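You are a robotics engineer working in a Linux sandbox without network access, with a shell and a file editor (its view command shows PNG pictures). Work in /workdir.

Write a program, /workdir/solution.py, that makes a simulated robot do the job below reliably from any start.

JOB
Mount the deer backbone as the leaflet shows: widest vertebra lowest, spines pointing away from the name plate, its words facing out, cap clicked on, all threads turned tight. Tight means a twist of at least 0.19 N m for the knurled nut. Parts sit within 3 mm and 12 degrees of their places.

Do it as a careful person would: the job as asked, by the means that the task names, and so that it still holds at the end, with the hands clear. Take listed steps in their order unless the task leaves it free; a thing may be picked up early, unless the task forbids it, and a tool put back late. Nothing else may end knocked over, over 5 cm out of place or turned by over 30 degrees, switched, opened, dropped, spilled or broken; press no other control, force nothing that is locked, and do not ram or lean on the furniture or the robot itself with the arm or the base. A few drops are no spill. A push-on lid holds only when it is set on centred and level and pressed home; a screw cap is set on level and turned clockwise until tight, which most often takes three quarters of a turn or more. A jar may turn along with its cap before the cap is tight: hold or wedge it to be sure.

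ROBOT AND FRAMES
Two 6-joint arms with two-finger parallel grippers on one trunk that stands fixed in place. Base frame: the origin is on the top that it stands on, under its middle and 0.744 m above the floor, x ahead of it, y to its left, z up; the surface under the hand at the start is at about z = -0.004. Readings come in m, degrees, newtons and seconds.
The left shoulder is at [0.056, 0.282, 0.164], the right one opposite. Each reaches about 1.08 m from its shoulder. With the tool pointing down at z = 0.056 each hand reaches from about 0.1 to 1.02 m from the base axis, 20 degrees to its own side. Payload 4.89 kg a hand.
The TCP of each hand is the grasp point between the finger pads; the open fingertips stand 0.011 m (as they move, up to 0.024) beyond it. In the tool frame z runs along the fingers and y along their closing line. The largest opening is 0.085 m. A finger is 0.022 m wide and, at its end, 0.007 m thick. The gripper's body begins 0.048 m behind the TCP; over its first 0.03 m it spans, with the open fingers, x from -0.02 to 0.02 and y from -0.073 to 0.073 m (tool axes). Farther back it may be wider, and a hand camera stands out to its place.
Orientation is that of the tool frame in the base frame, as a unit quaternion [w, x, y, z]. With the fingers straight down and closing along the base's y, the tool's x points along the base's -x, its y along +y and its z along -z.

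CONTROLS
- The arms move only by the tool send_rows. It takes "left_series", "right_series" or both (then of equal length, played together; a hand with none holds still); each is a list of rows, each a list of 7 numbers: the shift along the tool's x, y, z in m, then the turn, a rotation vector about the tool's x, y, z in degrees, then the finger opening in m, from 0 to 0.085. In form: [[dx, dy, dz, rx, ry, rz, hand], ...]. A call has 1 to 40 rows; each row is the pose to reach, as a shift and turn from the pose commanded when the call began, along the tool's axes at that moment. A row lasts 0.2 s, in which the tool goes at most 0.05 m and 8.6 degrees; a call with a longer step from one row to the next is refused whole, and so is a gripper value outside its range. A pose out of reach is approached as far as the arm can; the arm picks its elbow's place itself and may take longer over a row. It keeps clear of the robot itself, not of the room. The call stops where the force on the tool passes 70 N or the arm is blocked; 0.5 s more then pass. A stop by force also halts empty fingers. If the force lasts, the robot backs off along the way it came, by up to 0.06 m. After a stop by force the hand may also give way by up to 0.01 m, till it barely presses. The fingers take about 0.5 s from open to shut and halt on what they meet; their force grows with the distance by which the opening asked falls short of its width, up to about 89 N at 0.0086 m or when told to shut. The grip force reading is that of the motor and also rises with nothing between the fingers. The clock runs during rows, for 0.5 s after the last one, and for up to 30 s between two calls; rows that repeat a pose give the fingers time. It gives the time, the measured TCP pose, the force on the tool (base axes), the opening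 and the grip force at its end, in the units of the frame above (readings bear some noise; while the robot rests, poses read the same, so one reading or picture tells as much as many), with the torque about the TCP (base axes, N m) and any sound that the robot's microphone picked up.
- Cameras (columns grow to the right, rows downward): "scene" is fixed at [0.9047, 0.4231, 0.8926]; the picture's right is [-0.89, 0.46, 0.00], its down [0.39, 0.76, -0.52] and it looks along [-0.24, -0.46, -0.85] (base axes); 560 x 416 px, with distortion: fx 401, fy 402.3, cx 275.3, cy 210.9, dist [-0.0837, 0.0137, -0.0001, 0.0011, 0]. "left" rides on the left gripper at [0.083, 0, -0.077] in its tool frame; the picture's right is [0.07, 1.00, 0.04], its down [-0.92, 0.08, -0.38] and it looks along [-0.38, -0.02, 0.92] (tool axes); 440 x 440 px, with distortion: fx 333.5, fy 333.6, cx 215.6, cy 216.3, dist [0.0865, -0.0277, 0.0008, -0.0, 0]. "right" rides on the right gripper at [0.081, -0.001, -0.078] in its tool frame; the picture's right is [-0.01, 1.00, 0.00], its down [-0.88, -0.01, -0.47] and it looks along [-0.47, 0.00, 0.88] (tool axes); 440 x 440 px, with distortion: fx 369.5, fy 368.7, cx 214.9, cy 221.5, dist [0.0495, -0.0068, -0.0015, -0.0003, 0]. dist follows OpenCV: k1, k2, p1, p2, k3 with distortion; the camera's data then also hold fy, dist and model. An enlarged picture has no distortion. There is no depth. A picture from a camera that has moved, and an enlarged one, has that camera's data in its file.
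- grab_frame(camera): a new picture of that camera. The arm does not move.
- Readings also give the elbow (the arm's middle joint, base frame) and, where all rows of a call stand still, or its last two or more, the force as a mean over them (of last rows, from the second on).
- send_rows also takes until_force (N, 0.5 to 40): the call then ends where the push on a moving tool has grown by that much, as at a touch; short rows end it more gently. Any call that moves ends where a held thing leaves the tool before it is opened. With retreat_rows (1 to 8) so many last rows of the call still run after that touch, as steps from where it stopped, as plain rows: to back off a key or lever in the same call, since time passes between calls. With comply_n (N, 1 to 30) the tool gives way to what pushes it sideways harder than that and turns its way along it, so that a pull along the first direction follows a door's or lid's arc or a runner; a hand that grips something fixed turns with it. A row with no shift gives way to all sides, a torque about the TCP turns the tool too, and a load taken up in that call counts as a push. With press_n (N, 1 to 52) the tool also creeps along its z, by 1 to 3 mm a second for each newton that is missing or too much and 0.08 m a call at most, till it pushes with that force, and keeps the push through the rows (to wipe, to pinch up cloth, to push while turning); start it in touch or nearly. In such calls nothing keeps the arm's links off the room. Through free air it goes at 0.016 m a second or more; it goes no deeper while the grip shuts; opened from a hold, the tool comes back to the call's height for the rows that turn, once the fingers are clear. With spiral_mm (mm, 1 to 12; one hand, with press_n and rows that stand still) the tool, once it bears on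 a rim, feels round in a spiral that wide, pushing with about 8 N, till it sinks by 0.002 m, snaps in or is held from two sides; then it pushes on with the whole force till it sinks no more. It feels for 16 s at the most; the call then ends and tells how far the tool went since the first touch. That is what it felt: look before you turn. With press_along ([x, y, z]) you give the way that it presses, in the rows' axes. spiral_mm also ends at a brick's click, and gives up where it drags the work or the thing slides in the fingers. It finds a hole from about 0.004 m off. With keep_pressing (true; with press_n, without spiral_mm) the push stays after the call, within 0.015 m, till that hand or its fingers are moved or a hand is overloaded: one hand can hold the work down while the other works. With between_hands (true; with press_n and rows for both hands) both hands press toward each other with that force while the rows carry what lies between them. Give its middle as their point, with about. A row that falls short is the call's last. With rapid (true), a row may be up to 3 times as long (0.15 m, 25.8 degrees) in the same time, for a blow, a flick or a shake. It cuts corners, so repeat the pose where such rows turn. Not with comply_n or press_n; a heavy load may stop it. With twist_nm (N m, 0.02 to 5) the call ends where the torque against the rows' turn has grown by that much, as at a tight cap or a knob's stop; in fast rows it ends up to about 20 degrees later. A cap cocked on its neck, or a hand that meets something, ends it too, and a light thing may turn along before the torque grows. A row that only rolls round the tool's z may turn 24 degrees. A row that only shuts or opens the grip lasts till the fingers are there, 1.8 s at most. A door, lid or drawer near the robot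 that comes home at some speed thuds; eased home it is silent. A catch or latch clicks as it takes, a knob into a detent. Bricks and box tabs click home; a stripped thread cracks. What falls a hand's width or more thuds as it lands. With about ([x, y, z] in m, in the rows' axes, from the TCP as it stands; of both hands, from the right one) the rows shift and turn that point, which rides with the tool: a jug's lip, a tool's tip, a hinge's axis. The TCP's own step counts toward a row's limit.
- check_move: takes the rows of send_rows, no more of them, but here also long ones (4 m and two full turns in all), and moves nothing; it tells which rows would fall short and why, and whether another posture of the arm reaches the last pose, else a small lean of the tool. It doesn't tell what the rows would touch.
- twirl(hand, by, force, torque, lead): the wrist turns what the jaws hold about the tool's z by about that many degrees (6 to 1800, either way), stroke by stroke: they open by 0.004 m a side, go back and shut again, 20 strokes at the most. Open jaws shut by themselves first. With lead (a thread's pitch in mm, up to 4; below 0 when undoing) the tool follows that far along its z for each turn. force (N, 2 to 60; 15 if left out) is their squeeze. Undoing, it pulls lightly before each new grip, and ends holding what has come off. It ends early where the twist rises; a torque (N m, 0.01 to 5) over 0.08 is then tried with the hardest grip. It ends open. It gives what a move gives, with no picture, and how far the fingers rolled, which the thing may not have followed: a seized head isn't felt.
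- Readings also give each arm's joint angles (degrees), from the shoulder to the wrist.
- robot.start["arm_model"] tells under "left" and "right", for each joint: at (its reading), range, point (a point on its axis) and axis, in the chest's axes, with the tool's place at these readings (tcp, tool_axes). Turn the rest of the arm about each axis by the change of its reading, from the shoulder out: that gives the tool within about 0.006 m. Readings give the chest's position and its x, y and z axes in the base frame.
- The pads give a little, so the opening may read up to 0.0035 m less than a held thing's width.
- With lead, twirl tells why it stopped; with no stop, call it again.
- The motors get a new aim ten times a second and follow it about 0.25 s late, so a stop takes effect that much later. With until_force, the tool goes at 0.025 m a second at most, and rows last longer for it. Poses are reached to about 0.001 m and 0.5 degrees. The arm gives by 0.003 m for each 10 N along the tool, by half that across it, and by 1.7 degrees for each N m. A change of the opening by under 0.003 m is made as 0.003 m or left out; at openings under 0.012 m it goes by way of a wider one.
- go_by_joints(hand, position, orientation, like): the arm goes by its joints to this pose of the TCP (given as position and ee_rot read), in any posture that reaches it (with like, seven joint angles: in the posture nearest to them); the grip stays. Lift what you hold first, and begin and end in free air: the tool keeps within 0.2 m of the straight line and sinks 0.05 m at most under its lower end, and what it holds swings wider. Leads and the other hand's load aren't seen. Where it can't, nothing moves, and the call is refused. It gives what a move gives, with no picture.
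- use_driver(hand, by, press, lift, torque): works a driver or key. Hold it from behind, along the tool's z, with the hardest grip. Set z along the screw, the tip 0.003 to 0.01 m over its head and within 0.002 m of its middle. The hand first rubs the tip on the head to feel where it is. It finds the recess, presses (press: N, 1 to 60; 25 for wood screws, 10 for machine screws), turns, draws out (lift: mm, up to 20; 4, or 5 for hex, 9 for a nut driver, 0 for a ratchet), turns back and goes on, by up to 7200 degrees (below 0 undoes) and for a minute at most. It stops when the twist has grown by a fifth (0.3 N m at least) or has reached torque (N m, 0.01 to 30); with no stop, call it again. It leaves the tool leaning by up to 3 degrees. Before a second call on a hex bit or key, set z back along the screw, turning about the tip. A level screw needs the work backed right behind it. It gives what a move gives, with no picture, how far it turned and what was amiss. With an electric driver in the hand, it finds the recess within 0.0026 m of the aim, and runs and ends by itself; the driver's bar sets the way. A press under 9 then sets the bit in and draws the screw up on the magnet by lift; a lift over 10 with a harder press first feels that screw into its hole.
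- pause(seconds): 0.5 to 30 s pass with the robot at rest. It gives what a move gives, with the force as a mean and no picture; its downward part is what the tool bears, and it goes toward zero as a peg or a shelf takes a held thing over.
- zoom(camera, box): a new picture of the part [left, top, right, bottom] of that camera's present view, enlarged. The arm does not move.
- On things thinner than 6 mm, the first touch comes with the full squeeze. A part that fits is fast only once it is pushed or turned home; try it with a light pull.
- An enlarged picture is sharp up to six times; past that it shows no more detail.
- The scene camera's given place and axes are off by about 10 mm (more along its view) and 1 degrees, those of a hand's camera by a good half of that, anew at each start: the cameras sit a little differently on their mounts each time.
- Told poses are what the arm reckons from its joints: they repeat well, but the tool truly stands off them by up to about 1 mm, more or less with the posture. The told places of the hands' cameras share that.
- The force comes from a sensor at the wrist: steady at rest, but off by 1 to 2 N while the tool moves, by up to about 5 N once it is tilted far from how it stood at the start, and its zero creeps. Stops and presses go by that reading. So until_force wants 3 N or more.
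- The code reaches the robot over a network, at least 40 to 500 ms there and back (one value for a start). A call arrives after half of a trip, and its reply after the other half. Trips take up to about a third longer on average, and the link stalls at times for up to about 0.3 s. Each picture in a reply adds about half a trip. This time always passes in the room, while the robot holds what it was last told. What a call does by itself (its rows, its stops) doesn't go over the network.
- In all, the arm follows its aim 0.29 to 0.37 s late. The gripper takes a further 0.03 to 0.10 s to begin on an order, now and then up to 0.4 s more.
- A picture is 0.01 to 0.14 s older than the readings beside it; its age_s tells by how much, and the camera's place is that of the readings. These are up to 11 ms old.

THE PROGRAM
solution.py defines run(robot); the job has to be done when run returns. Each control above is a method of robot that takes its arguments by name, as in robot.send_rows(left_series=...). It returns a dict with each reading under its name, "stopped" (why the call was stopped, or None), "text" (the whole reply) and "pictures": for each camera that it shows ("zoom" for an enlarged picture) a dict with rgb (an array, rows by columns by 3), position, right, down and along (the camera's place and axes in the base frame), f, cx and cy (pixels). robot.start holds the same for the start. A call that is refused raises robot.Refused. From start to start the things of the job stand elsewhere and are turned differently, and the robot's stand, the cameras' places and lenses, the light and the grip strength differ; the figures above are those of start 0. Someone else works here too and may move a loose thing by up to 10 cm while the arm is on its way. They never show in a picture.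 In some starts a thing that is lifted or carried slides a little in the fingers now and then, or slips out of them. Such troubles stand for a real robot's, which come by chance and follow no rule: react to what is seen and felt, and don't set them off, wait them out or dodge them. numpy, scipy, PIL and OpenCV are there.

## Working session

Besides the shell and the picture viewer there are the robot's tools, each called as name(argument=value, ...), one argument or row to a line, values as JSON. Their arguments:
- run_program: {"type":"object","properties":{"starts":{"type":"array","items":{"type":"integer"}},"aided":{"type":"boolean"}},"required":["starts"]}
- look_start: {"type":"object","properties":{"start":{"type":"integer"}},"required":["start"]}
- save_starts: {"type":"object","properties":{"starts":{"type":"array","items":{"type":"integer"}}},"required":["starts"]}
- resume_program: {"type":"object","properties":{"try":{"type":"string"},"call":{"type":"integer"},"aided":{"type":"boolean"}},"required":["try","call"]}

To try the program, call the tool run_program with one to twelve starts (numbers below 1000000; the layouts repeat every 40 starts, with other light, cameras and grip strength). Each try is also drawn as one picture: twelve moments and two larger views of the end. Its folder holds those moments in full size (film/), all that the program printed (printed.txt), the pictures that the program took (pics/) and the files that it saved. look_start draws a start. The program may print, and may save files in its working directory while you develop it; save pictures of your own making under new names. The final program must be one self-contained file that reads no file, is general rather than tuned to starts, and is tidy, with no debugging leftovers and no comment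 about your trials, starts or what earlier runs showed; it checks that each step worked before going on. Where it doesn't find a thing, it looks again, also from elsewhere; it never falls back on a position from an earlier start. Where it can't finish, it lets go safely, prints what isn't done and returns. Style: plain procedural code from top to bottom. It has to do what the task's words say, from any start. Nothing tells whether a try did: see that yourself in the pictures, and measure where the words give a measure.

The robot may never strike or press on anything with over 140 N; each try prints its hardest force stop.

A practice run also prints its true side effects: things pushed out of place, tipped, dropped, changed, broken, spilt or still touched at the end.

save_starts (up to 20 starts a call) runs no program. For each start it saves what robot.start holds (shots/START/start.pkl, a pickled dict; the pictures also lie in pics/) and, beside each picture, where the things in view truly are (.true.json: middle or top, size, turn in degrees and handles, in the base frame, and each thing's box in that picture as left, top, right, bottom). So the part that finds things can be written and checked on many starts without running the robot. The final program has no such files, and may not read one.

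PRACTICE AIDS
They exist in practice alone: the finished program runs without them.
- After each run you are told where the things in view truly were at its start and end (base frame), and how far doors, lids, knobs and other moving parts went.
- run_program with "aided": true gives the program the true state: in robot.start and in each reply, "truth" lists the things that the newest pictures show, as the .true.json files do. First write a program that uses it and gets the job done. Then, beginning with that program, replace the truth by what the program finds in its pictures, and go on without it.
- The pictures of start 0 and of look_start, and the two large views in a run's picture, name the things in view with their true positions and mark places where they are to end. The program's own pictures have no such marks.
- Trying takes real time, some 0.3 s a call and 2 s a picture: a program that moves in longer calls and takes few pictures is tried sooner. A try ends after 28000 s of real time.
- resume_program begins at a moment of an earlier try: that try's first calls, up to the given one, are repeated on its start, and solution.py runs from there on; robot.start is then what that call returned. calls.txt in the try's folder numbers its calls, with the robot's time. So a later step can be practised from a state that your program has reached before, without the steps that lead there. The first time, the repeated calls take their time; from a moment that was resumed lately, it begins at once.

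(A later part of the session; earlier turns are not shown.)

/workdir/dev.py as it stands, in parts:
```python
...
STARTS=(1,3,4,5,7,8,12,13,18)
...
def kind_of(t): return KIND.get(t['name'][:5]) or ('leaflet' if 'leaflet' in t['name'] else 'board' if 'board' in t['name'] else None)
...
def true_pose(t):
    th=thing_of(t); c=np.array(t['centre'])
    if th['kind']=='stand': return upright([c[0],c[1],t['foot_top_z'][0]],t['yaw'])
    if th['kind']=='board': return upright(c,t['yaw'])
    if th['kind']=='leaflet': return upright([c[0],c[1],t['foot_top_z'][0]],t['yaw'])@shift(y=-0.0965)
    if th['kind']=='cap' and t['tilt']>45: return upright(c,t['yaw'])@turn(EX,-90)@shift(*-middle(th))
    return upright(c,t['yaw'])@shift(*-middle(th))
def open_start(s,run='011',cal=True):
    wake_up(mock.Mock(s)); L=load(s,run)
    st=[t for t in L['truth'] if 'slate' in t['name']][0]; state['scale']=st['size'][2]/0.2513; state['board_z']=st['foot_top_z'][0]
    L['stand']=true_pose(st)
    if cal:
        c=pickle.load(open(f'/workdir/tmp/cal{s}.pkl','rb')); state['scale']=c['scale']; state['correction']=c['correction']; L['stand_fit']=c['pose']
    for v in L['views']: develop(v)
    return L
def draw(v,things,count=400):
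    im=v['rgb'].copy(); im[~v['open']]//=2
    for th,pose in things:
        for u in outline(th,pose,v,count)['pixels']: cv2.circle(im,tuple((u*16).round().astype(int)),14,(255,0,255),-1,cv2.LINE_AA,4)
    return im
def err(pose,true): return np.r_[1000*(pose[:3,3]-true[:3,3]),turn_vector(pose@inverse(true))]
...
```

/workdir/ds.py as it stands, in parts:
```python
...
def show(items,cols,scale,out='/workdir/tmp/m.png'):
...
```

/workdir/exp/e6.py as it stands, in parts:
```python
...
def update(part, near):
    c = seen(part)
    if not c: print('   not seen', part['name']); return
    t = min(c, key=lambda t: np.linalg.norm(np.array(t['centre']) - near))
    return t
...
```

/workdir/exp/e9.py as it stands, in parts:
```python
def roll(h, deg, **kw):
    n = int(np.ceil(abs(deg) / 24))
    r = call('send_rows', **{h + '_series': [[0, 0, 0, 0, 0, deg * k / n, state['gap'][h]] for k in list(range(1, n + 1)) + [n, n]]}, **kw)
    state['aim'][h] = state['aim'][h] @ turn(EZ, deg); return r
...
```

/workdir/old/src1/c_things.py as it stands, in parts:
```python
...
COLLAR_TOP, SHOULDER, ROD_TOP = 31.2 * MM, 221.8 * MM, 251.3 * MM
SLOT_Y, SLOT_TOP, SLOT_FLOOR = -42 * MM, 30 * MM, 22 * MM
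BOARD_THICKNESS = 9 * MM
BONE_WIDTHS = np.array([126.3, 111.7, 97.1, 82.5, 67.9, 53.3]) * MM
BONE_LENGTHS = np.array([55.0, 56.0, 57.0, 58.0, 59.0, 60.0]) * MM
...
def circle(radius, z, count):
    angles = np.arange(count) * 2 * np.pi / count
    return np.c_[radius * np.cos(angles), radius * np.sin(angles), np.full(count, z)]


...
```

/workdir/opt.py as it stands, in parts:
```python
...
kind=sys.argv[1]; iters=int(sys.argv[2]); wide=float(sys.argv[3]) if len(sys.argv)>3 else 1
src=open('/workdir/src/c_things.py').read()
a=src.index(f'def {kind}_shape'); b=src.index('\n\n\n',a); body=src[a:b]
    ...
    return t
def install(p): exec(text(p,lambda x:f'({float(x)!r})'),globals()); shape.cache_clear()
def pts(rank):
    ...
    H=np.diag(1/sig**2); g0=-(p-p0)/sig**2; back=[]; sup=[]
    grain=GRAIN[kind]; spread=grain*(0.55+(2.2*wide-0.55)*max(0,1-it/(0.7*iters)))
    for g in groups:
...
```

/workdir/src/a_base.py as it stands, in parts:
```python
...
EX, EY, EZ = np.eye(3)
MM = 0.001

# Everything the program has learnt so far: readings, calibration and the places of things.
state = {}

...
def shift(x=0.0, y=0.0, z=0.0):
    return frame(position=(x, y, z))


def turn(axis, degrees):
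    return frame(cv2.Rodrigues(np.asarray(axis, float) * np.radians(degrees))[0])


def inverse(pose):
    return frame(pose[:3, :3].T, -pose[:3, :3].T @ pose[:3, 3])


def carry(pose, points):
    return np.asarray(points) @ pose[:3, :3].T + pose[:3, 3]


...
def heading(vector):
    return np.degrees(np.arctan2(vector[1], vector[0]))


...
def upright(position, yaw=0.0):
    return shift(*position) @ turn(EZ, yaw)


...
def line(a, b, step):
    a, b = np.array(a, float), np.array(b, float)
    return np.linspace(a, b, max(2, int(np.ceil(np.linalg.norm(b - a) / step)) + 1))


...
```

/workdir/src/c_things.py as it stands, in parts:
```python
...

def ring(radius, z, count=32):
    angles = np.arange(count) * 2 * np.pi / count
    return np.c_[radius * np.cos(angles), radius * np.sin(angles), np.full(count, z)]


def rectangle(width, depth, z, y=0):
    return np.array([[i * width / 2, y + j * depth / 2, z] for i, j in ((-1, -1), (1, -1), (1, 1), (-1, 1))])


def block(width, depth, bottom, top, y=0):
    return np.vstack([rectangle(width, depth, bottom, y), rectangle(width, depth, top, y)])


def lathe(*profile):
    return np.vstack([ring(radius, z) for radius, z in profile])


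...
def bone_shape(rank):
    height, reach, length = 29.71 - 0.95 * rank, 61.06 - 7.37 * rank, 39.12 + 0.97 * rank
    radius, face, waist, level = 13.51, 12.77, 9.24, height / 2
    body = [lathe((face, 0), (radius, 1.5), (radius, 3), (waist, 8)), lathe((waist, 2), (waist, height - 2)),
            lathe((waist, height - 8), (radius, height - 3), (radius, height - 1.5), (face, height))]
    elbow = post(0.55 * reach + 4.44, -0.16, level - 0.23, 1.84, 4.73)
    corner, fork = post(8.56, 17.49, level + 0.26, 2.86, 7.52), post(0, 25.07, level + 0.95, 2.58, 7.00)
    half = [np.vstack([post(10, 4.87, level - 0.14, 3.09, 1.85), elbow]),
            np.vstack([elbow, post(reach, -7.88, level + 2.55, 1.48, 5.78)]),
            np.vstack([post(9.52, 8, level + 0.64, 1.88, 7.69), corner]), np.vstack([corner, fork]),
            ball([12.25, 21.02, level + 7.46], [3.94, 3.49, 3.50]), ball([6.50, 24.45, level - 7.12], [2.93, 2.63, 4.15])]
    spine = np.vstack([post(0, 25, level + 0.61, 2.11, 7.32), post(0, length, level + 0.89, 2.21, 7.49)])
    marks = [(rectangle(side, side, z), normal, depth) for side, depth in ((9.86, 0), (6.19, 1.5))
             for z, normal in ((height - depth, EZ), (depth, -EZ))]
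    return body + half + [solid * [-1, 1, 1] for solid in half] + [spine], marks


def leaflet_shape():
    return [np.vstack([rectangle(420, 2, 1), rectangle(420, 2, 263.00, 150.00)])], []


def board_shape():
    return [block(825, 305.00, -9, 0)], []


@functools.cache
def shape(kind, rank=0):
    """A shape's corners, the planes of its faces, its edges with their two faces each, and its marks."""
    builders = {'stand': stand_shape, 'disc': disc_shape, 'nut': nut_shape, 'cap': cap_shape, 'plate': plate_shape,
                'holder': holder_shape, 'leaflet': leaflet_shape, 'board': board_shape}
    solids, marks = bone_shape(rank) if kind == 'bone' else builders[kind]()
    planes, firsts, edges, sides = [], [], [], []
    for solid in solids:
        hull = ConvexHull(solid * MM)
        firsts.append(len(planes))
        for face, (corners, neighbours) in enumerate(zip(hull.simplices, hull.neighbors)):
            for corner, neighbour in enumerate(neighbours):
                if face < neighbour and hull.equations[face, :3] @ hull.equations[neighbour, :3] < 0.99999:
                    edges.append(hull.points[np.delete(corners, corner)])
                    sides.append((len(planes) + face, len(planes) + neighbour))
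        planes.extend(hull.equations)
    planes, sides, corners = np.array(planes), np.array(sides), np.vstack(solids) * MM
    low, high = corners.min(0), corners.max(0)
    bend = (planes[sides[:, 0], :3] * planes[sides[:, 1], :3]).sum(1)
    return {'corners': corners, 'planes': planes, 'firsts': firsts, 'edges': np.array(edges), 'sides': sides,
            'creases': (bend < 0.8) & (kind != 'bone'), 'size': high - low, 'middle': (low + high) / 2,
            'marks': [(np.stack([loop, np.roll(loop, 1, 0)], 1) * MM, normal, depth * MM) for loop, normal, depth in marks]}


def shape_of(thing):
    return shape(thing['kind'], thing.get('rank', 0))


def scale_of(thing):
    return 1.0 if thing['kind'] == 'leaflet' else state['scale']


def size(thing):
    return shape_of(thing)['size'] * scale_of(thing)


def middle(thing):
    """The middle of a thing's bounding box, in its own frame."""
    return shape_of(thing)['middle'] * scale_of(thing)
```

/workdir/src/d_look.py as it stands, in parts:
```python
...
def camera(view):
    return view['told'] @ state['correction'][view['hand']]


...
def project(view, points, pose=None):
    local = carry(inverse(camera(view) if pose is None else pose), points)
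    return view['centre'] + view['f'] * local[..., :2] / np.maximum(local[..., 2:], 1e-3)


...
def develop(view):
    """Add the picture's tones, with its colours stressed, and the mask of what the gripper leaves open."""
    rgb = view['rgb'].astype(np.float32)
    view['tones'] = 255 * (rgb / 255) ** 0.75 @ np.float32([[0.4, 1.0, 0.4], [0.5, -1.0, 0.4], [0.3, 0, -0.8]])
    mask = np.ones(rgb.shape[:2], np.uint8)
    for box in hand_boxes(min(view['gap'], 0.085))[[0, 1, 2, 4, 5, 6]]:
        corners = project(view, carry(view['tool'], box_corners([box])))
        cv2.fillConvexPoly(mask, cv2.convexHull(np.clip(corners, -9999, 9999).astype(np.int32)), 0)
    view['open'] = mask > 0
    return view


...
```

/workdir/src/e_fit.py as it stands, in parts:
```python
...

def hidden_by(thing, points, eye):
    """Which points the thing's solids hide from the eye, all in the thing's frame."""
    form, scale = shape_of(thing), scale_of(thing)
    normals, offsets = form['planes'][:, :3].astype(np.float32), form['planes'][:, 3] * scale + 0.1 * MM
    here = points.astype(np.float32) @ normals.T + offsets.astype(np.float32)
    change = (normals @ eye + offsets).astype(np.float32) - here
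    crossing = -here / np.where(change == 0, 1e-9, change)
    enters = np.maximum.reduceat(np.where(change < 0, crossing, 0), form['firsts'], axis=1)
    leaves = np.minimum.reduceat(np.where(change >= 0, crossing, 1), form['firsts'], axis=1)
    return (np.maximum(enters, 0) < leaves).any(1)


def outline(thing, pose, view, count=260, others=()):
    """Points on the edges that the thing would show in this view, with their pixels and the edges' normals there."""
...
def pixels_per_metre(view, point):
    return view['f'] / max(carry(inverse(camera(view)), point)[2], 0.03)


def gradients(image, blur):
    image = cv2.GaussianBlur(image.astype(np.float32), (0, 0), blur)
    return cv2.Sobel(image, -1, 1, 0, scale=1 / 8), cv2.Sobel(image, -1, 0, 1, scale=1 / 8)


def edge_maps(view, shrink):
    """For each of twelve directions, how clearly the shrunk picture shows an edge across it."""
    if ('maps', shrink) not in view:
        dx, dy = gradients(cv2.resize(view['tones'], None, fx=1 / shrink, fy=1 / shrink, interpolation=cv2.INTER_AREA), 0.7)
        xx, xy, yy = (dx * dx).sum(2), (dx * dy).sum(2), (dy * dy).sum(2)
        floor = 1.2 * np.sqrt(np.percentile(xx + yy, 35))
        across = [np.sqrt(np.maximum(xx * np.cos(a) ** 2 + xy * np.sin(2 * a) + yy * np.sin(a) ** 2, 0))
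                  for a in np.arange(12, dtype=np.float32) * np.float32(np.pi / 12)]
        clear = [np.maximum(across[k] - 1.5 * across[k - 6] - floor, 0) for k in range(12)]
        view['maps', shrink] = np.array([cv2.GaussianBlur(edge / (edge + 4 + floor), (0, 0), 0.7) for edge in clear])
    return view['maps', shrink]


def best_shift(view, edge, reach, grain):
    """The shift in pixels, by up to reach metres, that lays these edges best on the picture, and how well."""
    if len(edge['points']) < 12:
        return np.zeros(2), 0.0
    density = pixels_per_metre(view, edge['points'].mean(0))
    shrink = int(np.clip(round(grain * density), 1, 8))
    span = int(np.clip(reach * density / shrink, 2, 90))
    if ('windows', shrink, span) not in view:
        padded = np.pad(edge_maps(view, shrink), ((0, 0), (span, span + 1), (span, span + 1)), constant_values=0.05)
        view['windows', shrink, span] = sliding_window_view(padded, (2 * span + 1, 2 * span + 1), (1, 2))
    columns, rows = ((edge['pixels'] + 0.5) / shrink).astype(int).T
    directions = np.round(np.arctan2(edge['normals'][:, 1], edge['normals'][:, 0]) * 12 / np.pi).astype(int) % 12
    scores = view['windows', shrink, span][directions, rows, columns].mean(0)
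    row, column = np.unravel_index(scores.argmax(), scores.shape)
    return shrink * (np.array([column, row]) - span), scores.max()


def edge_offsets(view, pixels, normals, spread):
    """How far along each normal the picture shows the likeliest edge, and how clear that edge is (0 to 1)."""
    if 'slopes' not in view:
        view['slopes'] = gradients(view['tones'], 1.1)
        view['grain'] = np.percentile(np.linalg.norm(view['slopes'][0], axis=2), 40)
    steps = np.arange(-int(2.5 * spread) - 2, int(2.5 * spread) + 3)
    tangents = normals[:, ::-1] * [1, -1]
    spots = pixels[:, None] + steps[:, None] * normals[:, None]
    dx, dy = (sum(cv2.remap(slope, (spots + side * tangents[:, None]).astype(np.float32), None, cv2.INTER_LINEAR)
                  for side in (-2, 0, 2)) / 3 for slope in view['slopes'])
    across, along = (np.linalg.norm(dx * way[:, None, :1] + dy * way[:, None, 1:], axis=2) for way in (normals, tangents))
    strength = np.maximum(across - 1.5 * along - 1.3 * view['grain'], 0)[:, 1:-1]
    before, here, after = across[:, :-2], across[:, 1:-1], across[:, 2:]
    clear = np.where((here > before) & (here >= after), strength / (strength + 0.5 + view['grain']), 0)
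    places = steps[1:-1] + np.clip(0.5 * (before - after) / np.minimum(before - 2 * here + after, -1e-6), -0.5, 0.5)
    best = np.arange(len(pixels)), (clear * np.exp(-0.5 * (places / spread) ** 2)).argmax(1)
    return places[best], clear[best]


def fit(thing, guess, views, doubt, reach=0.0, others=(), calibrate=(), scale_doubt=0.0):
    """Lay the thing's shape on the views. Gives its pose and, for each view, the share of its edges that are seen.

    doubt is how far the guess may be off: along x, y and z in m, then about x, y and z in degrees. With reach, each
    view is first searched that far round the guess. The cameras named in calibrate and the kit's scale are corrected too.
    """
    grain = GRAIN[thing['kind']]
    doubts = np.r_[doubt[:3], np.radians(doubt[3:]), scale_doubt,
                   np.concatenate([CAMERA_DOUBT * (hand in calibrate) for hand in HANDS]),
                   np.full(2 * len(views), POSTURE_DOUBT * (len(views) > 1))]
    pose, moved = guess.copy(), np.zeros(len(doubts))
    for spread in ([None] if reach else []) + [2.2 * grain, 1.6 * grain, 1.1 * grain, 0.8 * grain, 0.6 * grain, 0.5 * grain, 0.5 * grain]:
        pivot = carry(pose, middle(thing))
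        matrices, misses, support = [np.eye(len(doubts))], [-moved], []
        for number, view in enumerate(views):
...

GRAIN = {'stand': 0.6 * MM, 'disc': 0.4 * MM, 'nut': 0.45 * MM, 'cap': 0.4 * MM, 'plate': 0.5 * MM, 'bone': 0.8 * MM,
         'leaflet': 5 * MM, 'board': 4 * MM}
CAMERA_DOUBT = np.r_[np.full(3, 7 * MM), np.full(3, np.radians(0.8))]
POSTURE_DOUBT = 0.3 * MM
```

View /workdir/tmp/m.png

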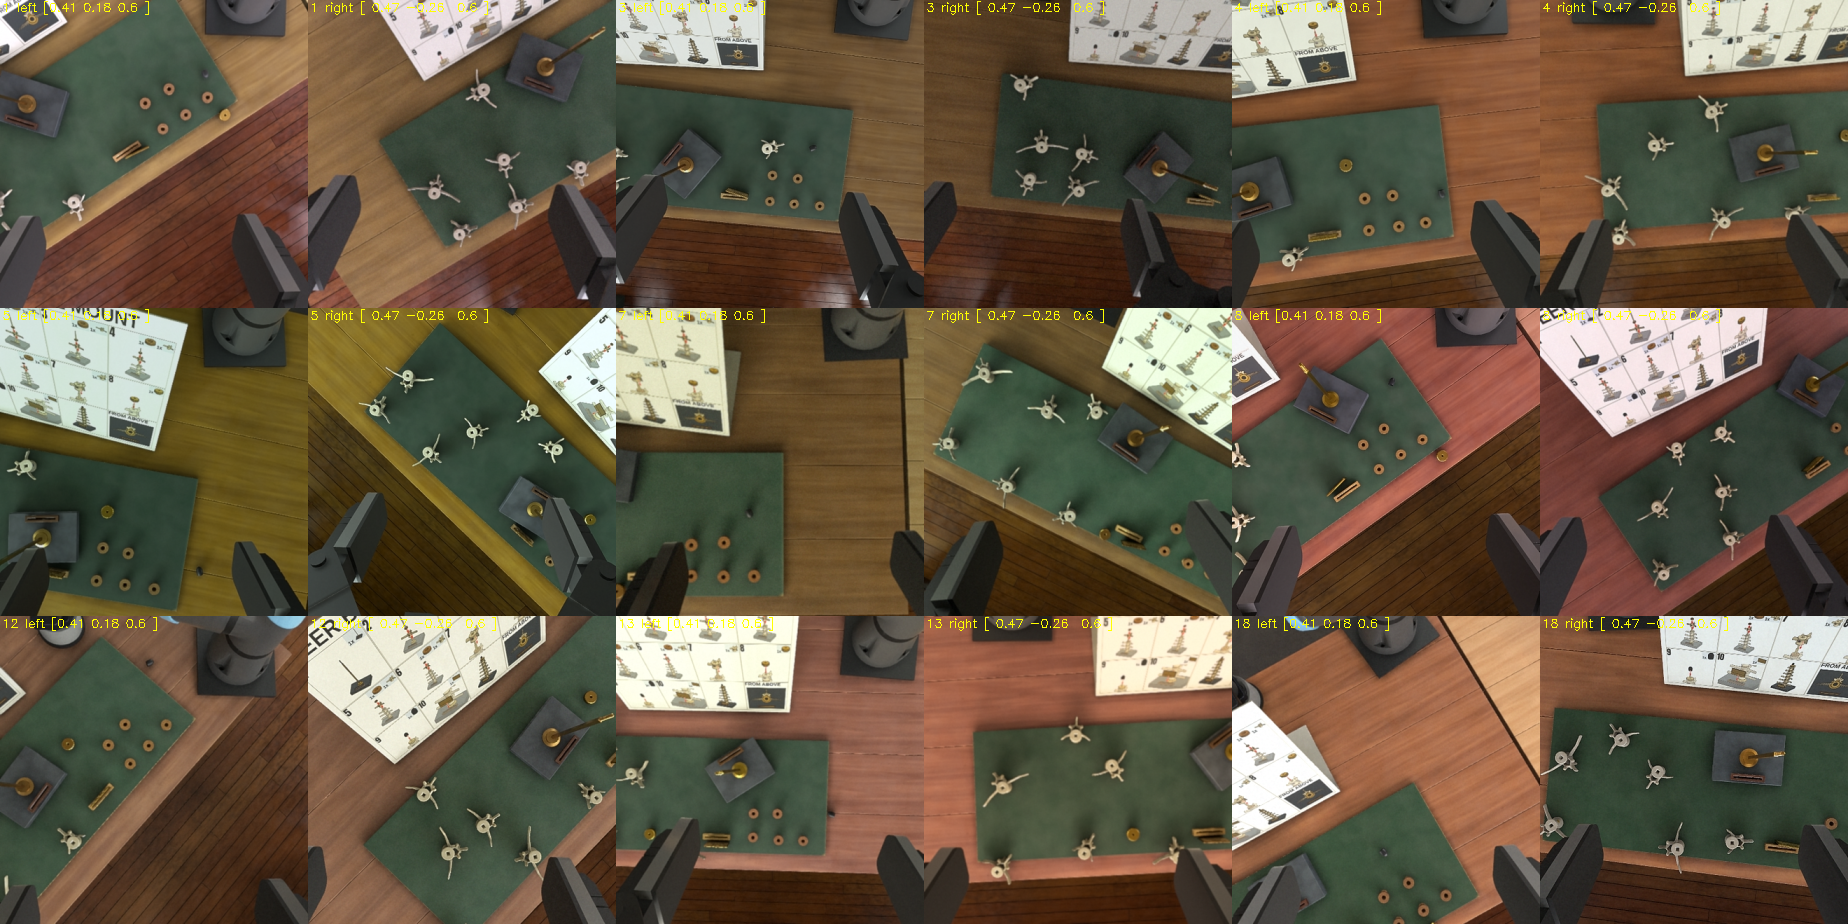

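```bash
cd /workdir && python - <<'E'
s=open('src/c_things.py').read()
s=s.replace("29.71 - 0.95 * rank","29.420 - 0.980 * rank")
s=s.replace('''def ring(radius''','''COLLAR_TOP, ROD_TOP = 30.5 * MM, 251.2 * MM
SLOT_Y, SLOT_TOP, SLOT_FLOOR = -42.3 * MM, 29.2 * MM, 21.5 * MM


def ring(radius''',1)
a=s.index('def leaflet_shape'); b=s.index('def shape_of')
s=s[:a]+'''def leaflet_shape():
    return [np.vstack([rectangle(420.00, 1, 1), rectangle(420.00, 1, 263.00, 150.00)])], []


def board_shape():
    return [block(825.00, 305.00, -0.1, 0)], []


def pedestal_shape():
    return [lathe((9, -8), (9, 0))], []


# For each kind: its shape, how closely that follows the real thing, and the spacing of its obstacle points.
KINDS = {'stand': (stand_shape, 0.6 * MM, 8 * MM), 'bone': (bone_shape, 0.7 * MM, 5 * MM),
         'disc': (disc_shape, 0.4 * MM, 5 * MM), 'nut': (nut_shape, 0.5 * MM, 5 * MM),
         'cap': (cap_shape, 0.4 * MM, 4 * MM), 'plate': (plate_shape, 0.5 * MM, 6 * MM),
         'holder': (holder_shape, 0.6 * MM, 7 * MM), 'pedestal': (pedestal_shape, 0.6 * MM, 7 * MM),
         'leaflet': (leaflet_shape, 5 * MM, 20 * MM), 'board': (board_shape, 3 * MM, 50 * MM)}


def surface_points(triangles, spacing):
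    points = [triangles.reshape(-1, 3)]
    for a, b, c in triangles[np.ptp(triangles, axis=1).max(1) > spacing]:
        points += [line(a, point, spacing / 2) for point in line(b, c, spacing / 2)]
    points = np.vstack(points)
    return points[np.unique(np.floor(points / spacing), axis=0, return_index=True)[1]]


@functools.cache
def shape(kind, *rank):
    """A shape's corners, the planes of its faces, its edges with their two faces each, and its marks."""
    builder, grain, spacing = KINDS[kind]
    solids, marks = builder(*rank)
    planes, firsts, edges, sides, triangles = [], [], [], [], []
    for solid in solids:
        hull = ConvexHull(solid * MM)
        firsts.append(len(planes))
        for face, (corners, neighbours) in enumerate(zip(hull.simplices, hull.neighbors)):
            for corner, neighbour in enumerate(neighbours):
                if face < neighbour and hull.equations[face, :3] @ hull.equations[neighbour, :3] < 0.99999:
                    edges.append(hull.points[np.delete(corners, corner)])
                    sides.append((len(planes) + face, len(planes) + neighbour))
        planes.extend(hull.equations)
        triangles.extend(hull.points[hull.simplices])
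    planes, sides, corners = np.array(planes), np.array(sides), np.vstack(solids) * MM
    low, high = corners.min(0), corners.max(0)
    bend = (planes[sides[:, 0], :3] * planes[sides[:, 1], :3]).sum(1)
    return {'corners': corners, 'planes': planes, 'firsts': firsts, 'edges': np.array(edges), 'sides': sides,
            'creases': (bend < 0.8) & (kind != 'bone'), 'size': high - low, 'middle': (low + high) / 2, 'grain': grain,
            'marks': [(np.stack([loop, np.roll(loop, 1, 0)], 1) * MM, normal, depth * MM) for loop, normal, depth in marks],
            'cloud': surface_points(np.array(triangles), spacing)}


'''+s[b:]
s=s.replace("return shape(thing['kind'], thing.get('rank', 0))","return shape('bone', thing['rank']) if thing['kind'] == 'bone' else shape(thing['kind'])")
s=s.rstrip()+'''


def centre(thing, pose=None):
    return carry(thing['pose'] if pose is None else pose, middle(thing))


def cloud_of(thing, pose):
    """Points on the thing's surface, each with a radius of zero."""
    points = carry(pose, shape_of(thing)['cloud'] * scale_of(thing))
    return np.c_[points, np.zeros(len(points))]


def placed(*but):
    """The things whose places are known, but for the board and those named."""
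    return [thing for name, thing in things.items() if thing['pose'] is not None and name not in ('board', *but)]


def beyond_board(points):
    """How far outside the board's outline the points lie; below zero within it."""
    board = things['board']
    return (np.abs(carry(inverse(board['pose']), points)[..., :2]) - size(board)[:2] / 2).max(-1)


def ground(points, margin=0.0):
    """The height of the board or, beside it, of the table under the points."""
    return state['board_z'] - BOARD_THICKNESS * (beyond_board(points) > margin)


'''
s=s.replace("COLLAR_TOP, ROD_TOP =","BOARD_THICKNESS = 9 * MM\nCOLLAR_TOP, ROD_TOP =")
open('src/c_things.py','w').write(s)
s=open('src/a_base.py').read()
s=s.replace('''# Everything the program has learnt so far: readings, calibration and the places of things.
state = {}''','''# What the program has learnt so far: the robot's readings and calibration, and the things by name.
state = {}
things = {}''')
open('src/a_base.py','w').write(s)
s=open('src/e_fit.py').read()
s=s.replace("grain = GRAIN[thing['kind']]","grain = shape_of(thing)['grain']")
a=s.index("GRAIN = {"); b=s.index("CAMERA_DOUBT =")
consts=s[b:].strip(); s=s[:a]
s=s.replace("def hidden_by",consts+"\n\n\ndef hidden_by",1)
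open('src/e_fit.py','w').write(s)
s=open('opt.py').read().replace("GRAIN[kind]","KINDS[kind][1]").replace("globals()); shape.cache_clear()","globals()); KINDS[kind]=(globals()[kind+'_shape'],KINDS[kind][1],1); shape.cache_clear()")
open('opt.py','w').write(s)
E
cat > src/f_find.py <<'E'
# ---------------------------------------------------------------- finding things in pictures

def on_level(view, pixels, z):
    """Where the rays through these pixels meet the level z."""
    lens = camera(view)
    rays = np.insert((pixels - view['centre']) / view['f'], 2, 1, -1) @ lens[:3, :3].T
    return lens[:3, 3] + rays * (z - lens[2, 3]) / np.minimum(rays[..., 2:], -0.05)


def matches(thing, guesses, view, reach, grain):
    """Each guess moved along the table to where its edges match the view best, with its score; the best first."""
    found = []
    for guess in guesses:
        edge = outline(thing, guess, view, count=130)
        pixels, score = best_shift(view, edge, reach, grain)
        point = centre(thing, guess)
        move = on_level(view, project(view, point) + pixels, point[2]) - point
        found.append((score * np.sqrt(edge['in_view']), shift(*move) @ guess))
    return sorted(found, key=lambda entry: -entry[0])


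def patch(view, mask):
    """The view reduced to the outline of the mask's largest patch."""
    mask = cv2.morphologyEx((mask & view['open']).astype(np.uint8), cv2.MORPH_CLOSE, np.ones((3, 3)))
    mask = cv2.morphologyEx(ndimage.binary_fill_holes(mask).astype(np.uint8), cv2.MORPH_OPEN, np.ones((7, 7)))
    labels, _ = ndimage.label(mask)
    mask = labels == 1 + np.bincount(labels.ravel(), minlength=2)[1:].argmax()
    return dict(view, tones=np.dstack([np.float32(60) * mask] * 3), mask=mask, cache={})


def green_patch(view):
    red, green, blue = cv2.GaussianBlur(view['rgb'].astype(np.float32), (0, 0), 0.8).transpose(2, 0, 1)
    return patch(view, (green > red) & (green > 0.54 * (red + blue)) & (green < 170))


def white_patch(view):
    pale = view['rgb'].min(2)
    return patch(view, pale > 0.7 * np.percentile(pale, 98))


def find_board(views):
    """The board's pose, from the green in the views; None if it isn't there."""
    views = [green_patch(view) for view in views]
    points = np.vstack([on_level(view, np.argwhere(view['mask'])[::5, ::-1], state['board_z']) for view in views])
    if len(points) < 500:
        return None
    (x, y), (width, depth), yaw = cv2.minAreaRect(points[:, :2].astype(np.float32))
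    pose = upright([x, y, state['board_z']], yaw if width > depth else yaw + 90)
    for reach in (0.08, 0.0):
        pose, support = fit(things['board'], pose, views, (0.05, 0.05, 0, 0, 0, 3), reach)
    return pose if support.max() > 0.5 else None


def find_leaflet(views, near=None):
    """The leaflet's pose, from the white in the views; None if it isn't there. It faces the board from the robot's side."""
    leaflet, board, views = things['leaflet'], things['board']['pose'], [white_patch(view) for view in views]
    if near is None:
        near = board @ turn(EZ, 180 * (board[0, 1] > 0)) @ shift(y=size(things['board'])[1] / 2 + 0.06)
    near = upright([*near[:2, 3], state['board_z'] - BOARD_THICKNESS], heading(near[:3, 0]))
    guesses = [near @ shift(x, y) @ turn(EZ, yaw)
               for x in np.arange(-0.2, 0.21, 0.04) for y in (-0.04, 0, 0.04) for yaw in range(-16, 17, 4)]
    found = [fit(leaflet, pose, views, (0.03, 0.03, 0, 0, 0, 5), 0.03)
             for view in views for _, pose in matches(leaflet, guesses, view, 0.03, 7 * MM)[:3]]
    pose, support = max(found, key=lambda entry: entry[1].sum())
    return pose if support.max() > 0.5 else None


def spots(view):
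    """Pixels at which the view shows something small on or near the board, the most striking first."""
    blur = 6 * MM * pixels_per_metre(view, on_level(view, view['centre'], state['board_z']))
    dx, dy = gradients(view['tones'], 1.0)
    damping = np.sqrt((dx * dx + dy * dy).sum(2) + 25)
    xx, xy, yy = (cv2.GaussianBlur((a * b).sum(2) / damping, (0, 0), blur) for a, b in ((dx, dx), (dx, dy), (dy, dy)))
    corners = (xx + yy) / 2 - np.hypot((xx - yy) / 2, xy)
    peaks = (corners == ndimage.maximum_filter(corners, int(5 * blur))) & (corners > 2.5 * np.median(corners))
    peaks &= ndimage.minimum_filter(view['open'], int(4 * blur), mode='constant')
    pixels = np.argwhere(peaks)[np.argsort(-corners[peaks]), ::-1]
    return pixels[beyond_board(on_level(view, pixels, state['board_z'])) < 0.13]


E
python - <<'E'
s=open('/workdir/src/e_fit.py').read()
s=s.replace("if ('maps', shrink) not in view:","cache = view['cache']\n    if shrink not in cache:").replace("view['maps', shrink]","cache[shrink]")
s=s.replace("if ('windows', shrink, span) not in view:","cache = view['cache']\n    if (shrink, span) not in cache:").replace("view['windows', shrink, span]","cache[shrink, span]")
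s=s.replace("""    if 'slopes' not in view:
        view['slopes'] = gradients(view['tones'], 1.1)
        view['grain'] = np.percentile(np.linalg.norm(view['slopes'][0], axis=2), 40)
""","""    cache = view['cache']
    if 'slopes' not in cache:
        cache['slopes'] = gradients(view['tones'], 1.1)
        cache['noise'] = np.percentile(np.linalg.norm(cache['slopes'][0], axis=2), 40)
""").replace("view['slopes']","cache['slopes']").replace("view['grain']","cache['noise']")
open('/workdir/src/e_fit.py','w').write(s)
s=open('/workdir/src/d_look.py').read()
s=s.replace("view['open'] = mask > 0\n","view['open'], view['cache'] = mask > 0, {}\n")
open('/workdir/src/d_look.py','w').write(s)
E
export OMP_NUM_THREADS=1 OPENBLAS_NUM_THREADS=1; python opt.py bone 3 0.3 | tail -1; sed -i 's/29.420 - 0.980/29.42 - 0.98/' src/c_things.py
cat > tmp/t1.py <<'E'
exec(open('/workdir/dev.py').read())
it=[]
TL={1:(0.178,-0.226,123),3:(0.187,-0.062,93),4:(0.169,-0.052,95),7:(0.188,-0.088,80),8:(0.228,-0.278,116),12:(0.241,-0.293,134),13:(0.185,-0.015,94),18:(0.217,-0.12,83)}
for s in STARTS:
    L=open_start(s); t0=time.time()
    things.update(board=dict(kind='board',pose=None),leaflet=dict(kind='leaflet',pose=None))
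    V=[v for v in L['views'] if v['tag']=='over']
    B=things['board']['pose']=find_board(V); F=find_leaflet(V)
    tb=[t for v in V for t in v['truth']+L['truth'] if kind_of(t)=='board']
    print(s,tb and (err(B,true_pose(tb[0]))[[0,1,5]],np.array(tb[0]['size'])/state['scale']*1000),F is not None and s in TL and err(F,upright([*TL[s][:2],0],TL[s][2])@shift(y=-.0965))[[0,1,5]],round(time.time()-t0,1))
    pickle.dump((B,F),open(f'tmp/bl{s}.pkl','wb'))
    for v in V:
        im=draw(v,[(things['board'],B)]+([(things['leaflet'],F)] if F is not None else []),150)
        for k,u in enumerate(spots(v)): cv2.circle(im,tuple(map(int,u)),7,(0,255,255),1)
        it.append((s,im))
show(it,6,0.72)
E
python tmp/t1.py
```

```text
pose err mean [ 0.09 -0.33 -0.05 -0.08  0.01 -0.03] sd [0.48 0.28 0.52 0.17 0.11 0.31]
1 (array([-0.7 ,  0.24, -0.38]), array([823.84, 304.31,  18.02])) [-4.07 -1.44  1.05] 0.3
3 (array([-0.92, -0.55,  0.29]), array([824.2 , 304.55,  18.09])) [-2.62 -0.5  -0.15] 0.3
4 (array([-0.11, -4.05, -0.21]), array([822.17, 303.23,  17.3 ])) [-3.87 -1.64  0.03] 0.3
5 (array([-1.35, -1.37, -0.28]), array([824.33, 303.87,  17.87])) False 0.3
7 [] [2.14 1.15 1.6 ] 0.3
8 (array([ 0.01, -2.91, -0.01]), array([822.87, 303.27,  18.03])) [-3.28 -0.49  0.2 ] 0.3
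12 [] [-1.61 -0.18  0.17] 0.3
13 (array([ 1.37, -1.4 ,  0.39]), array([823.36, 303.61,  18.1 ])) [-1.97 -0.9  -0.37] 0.3
18 [] [-2.57  0.4   0.24] 0.3
```

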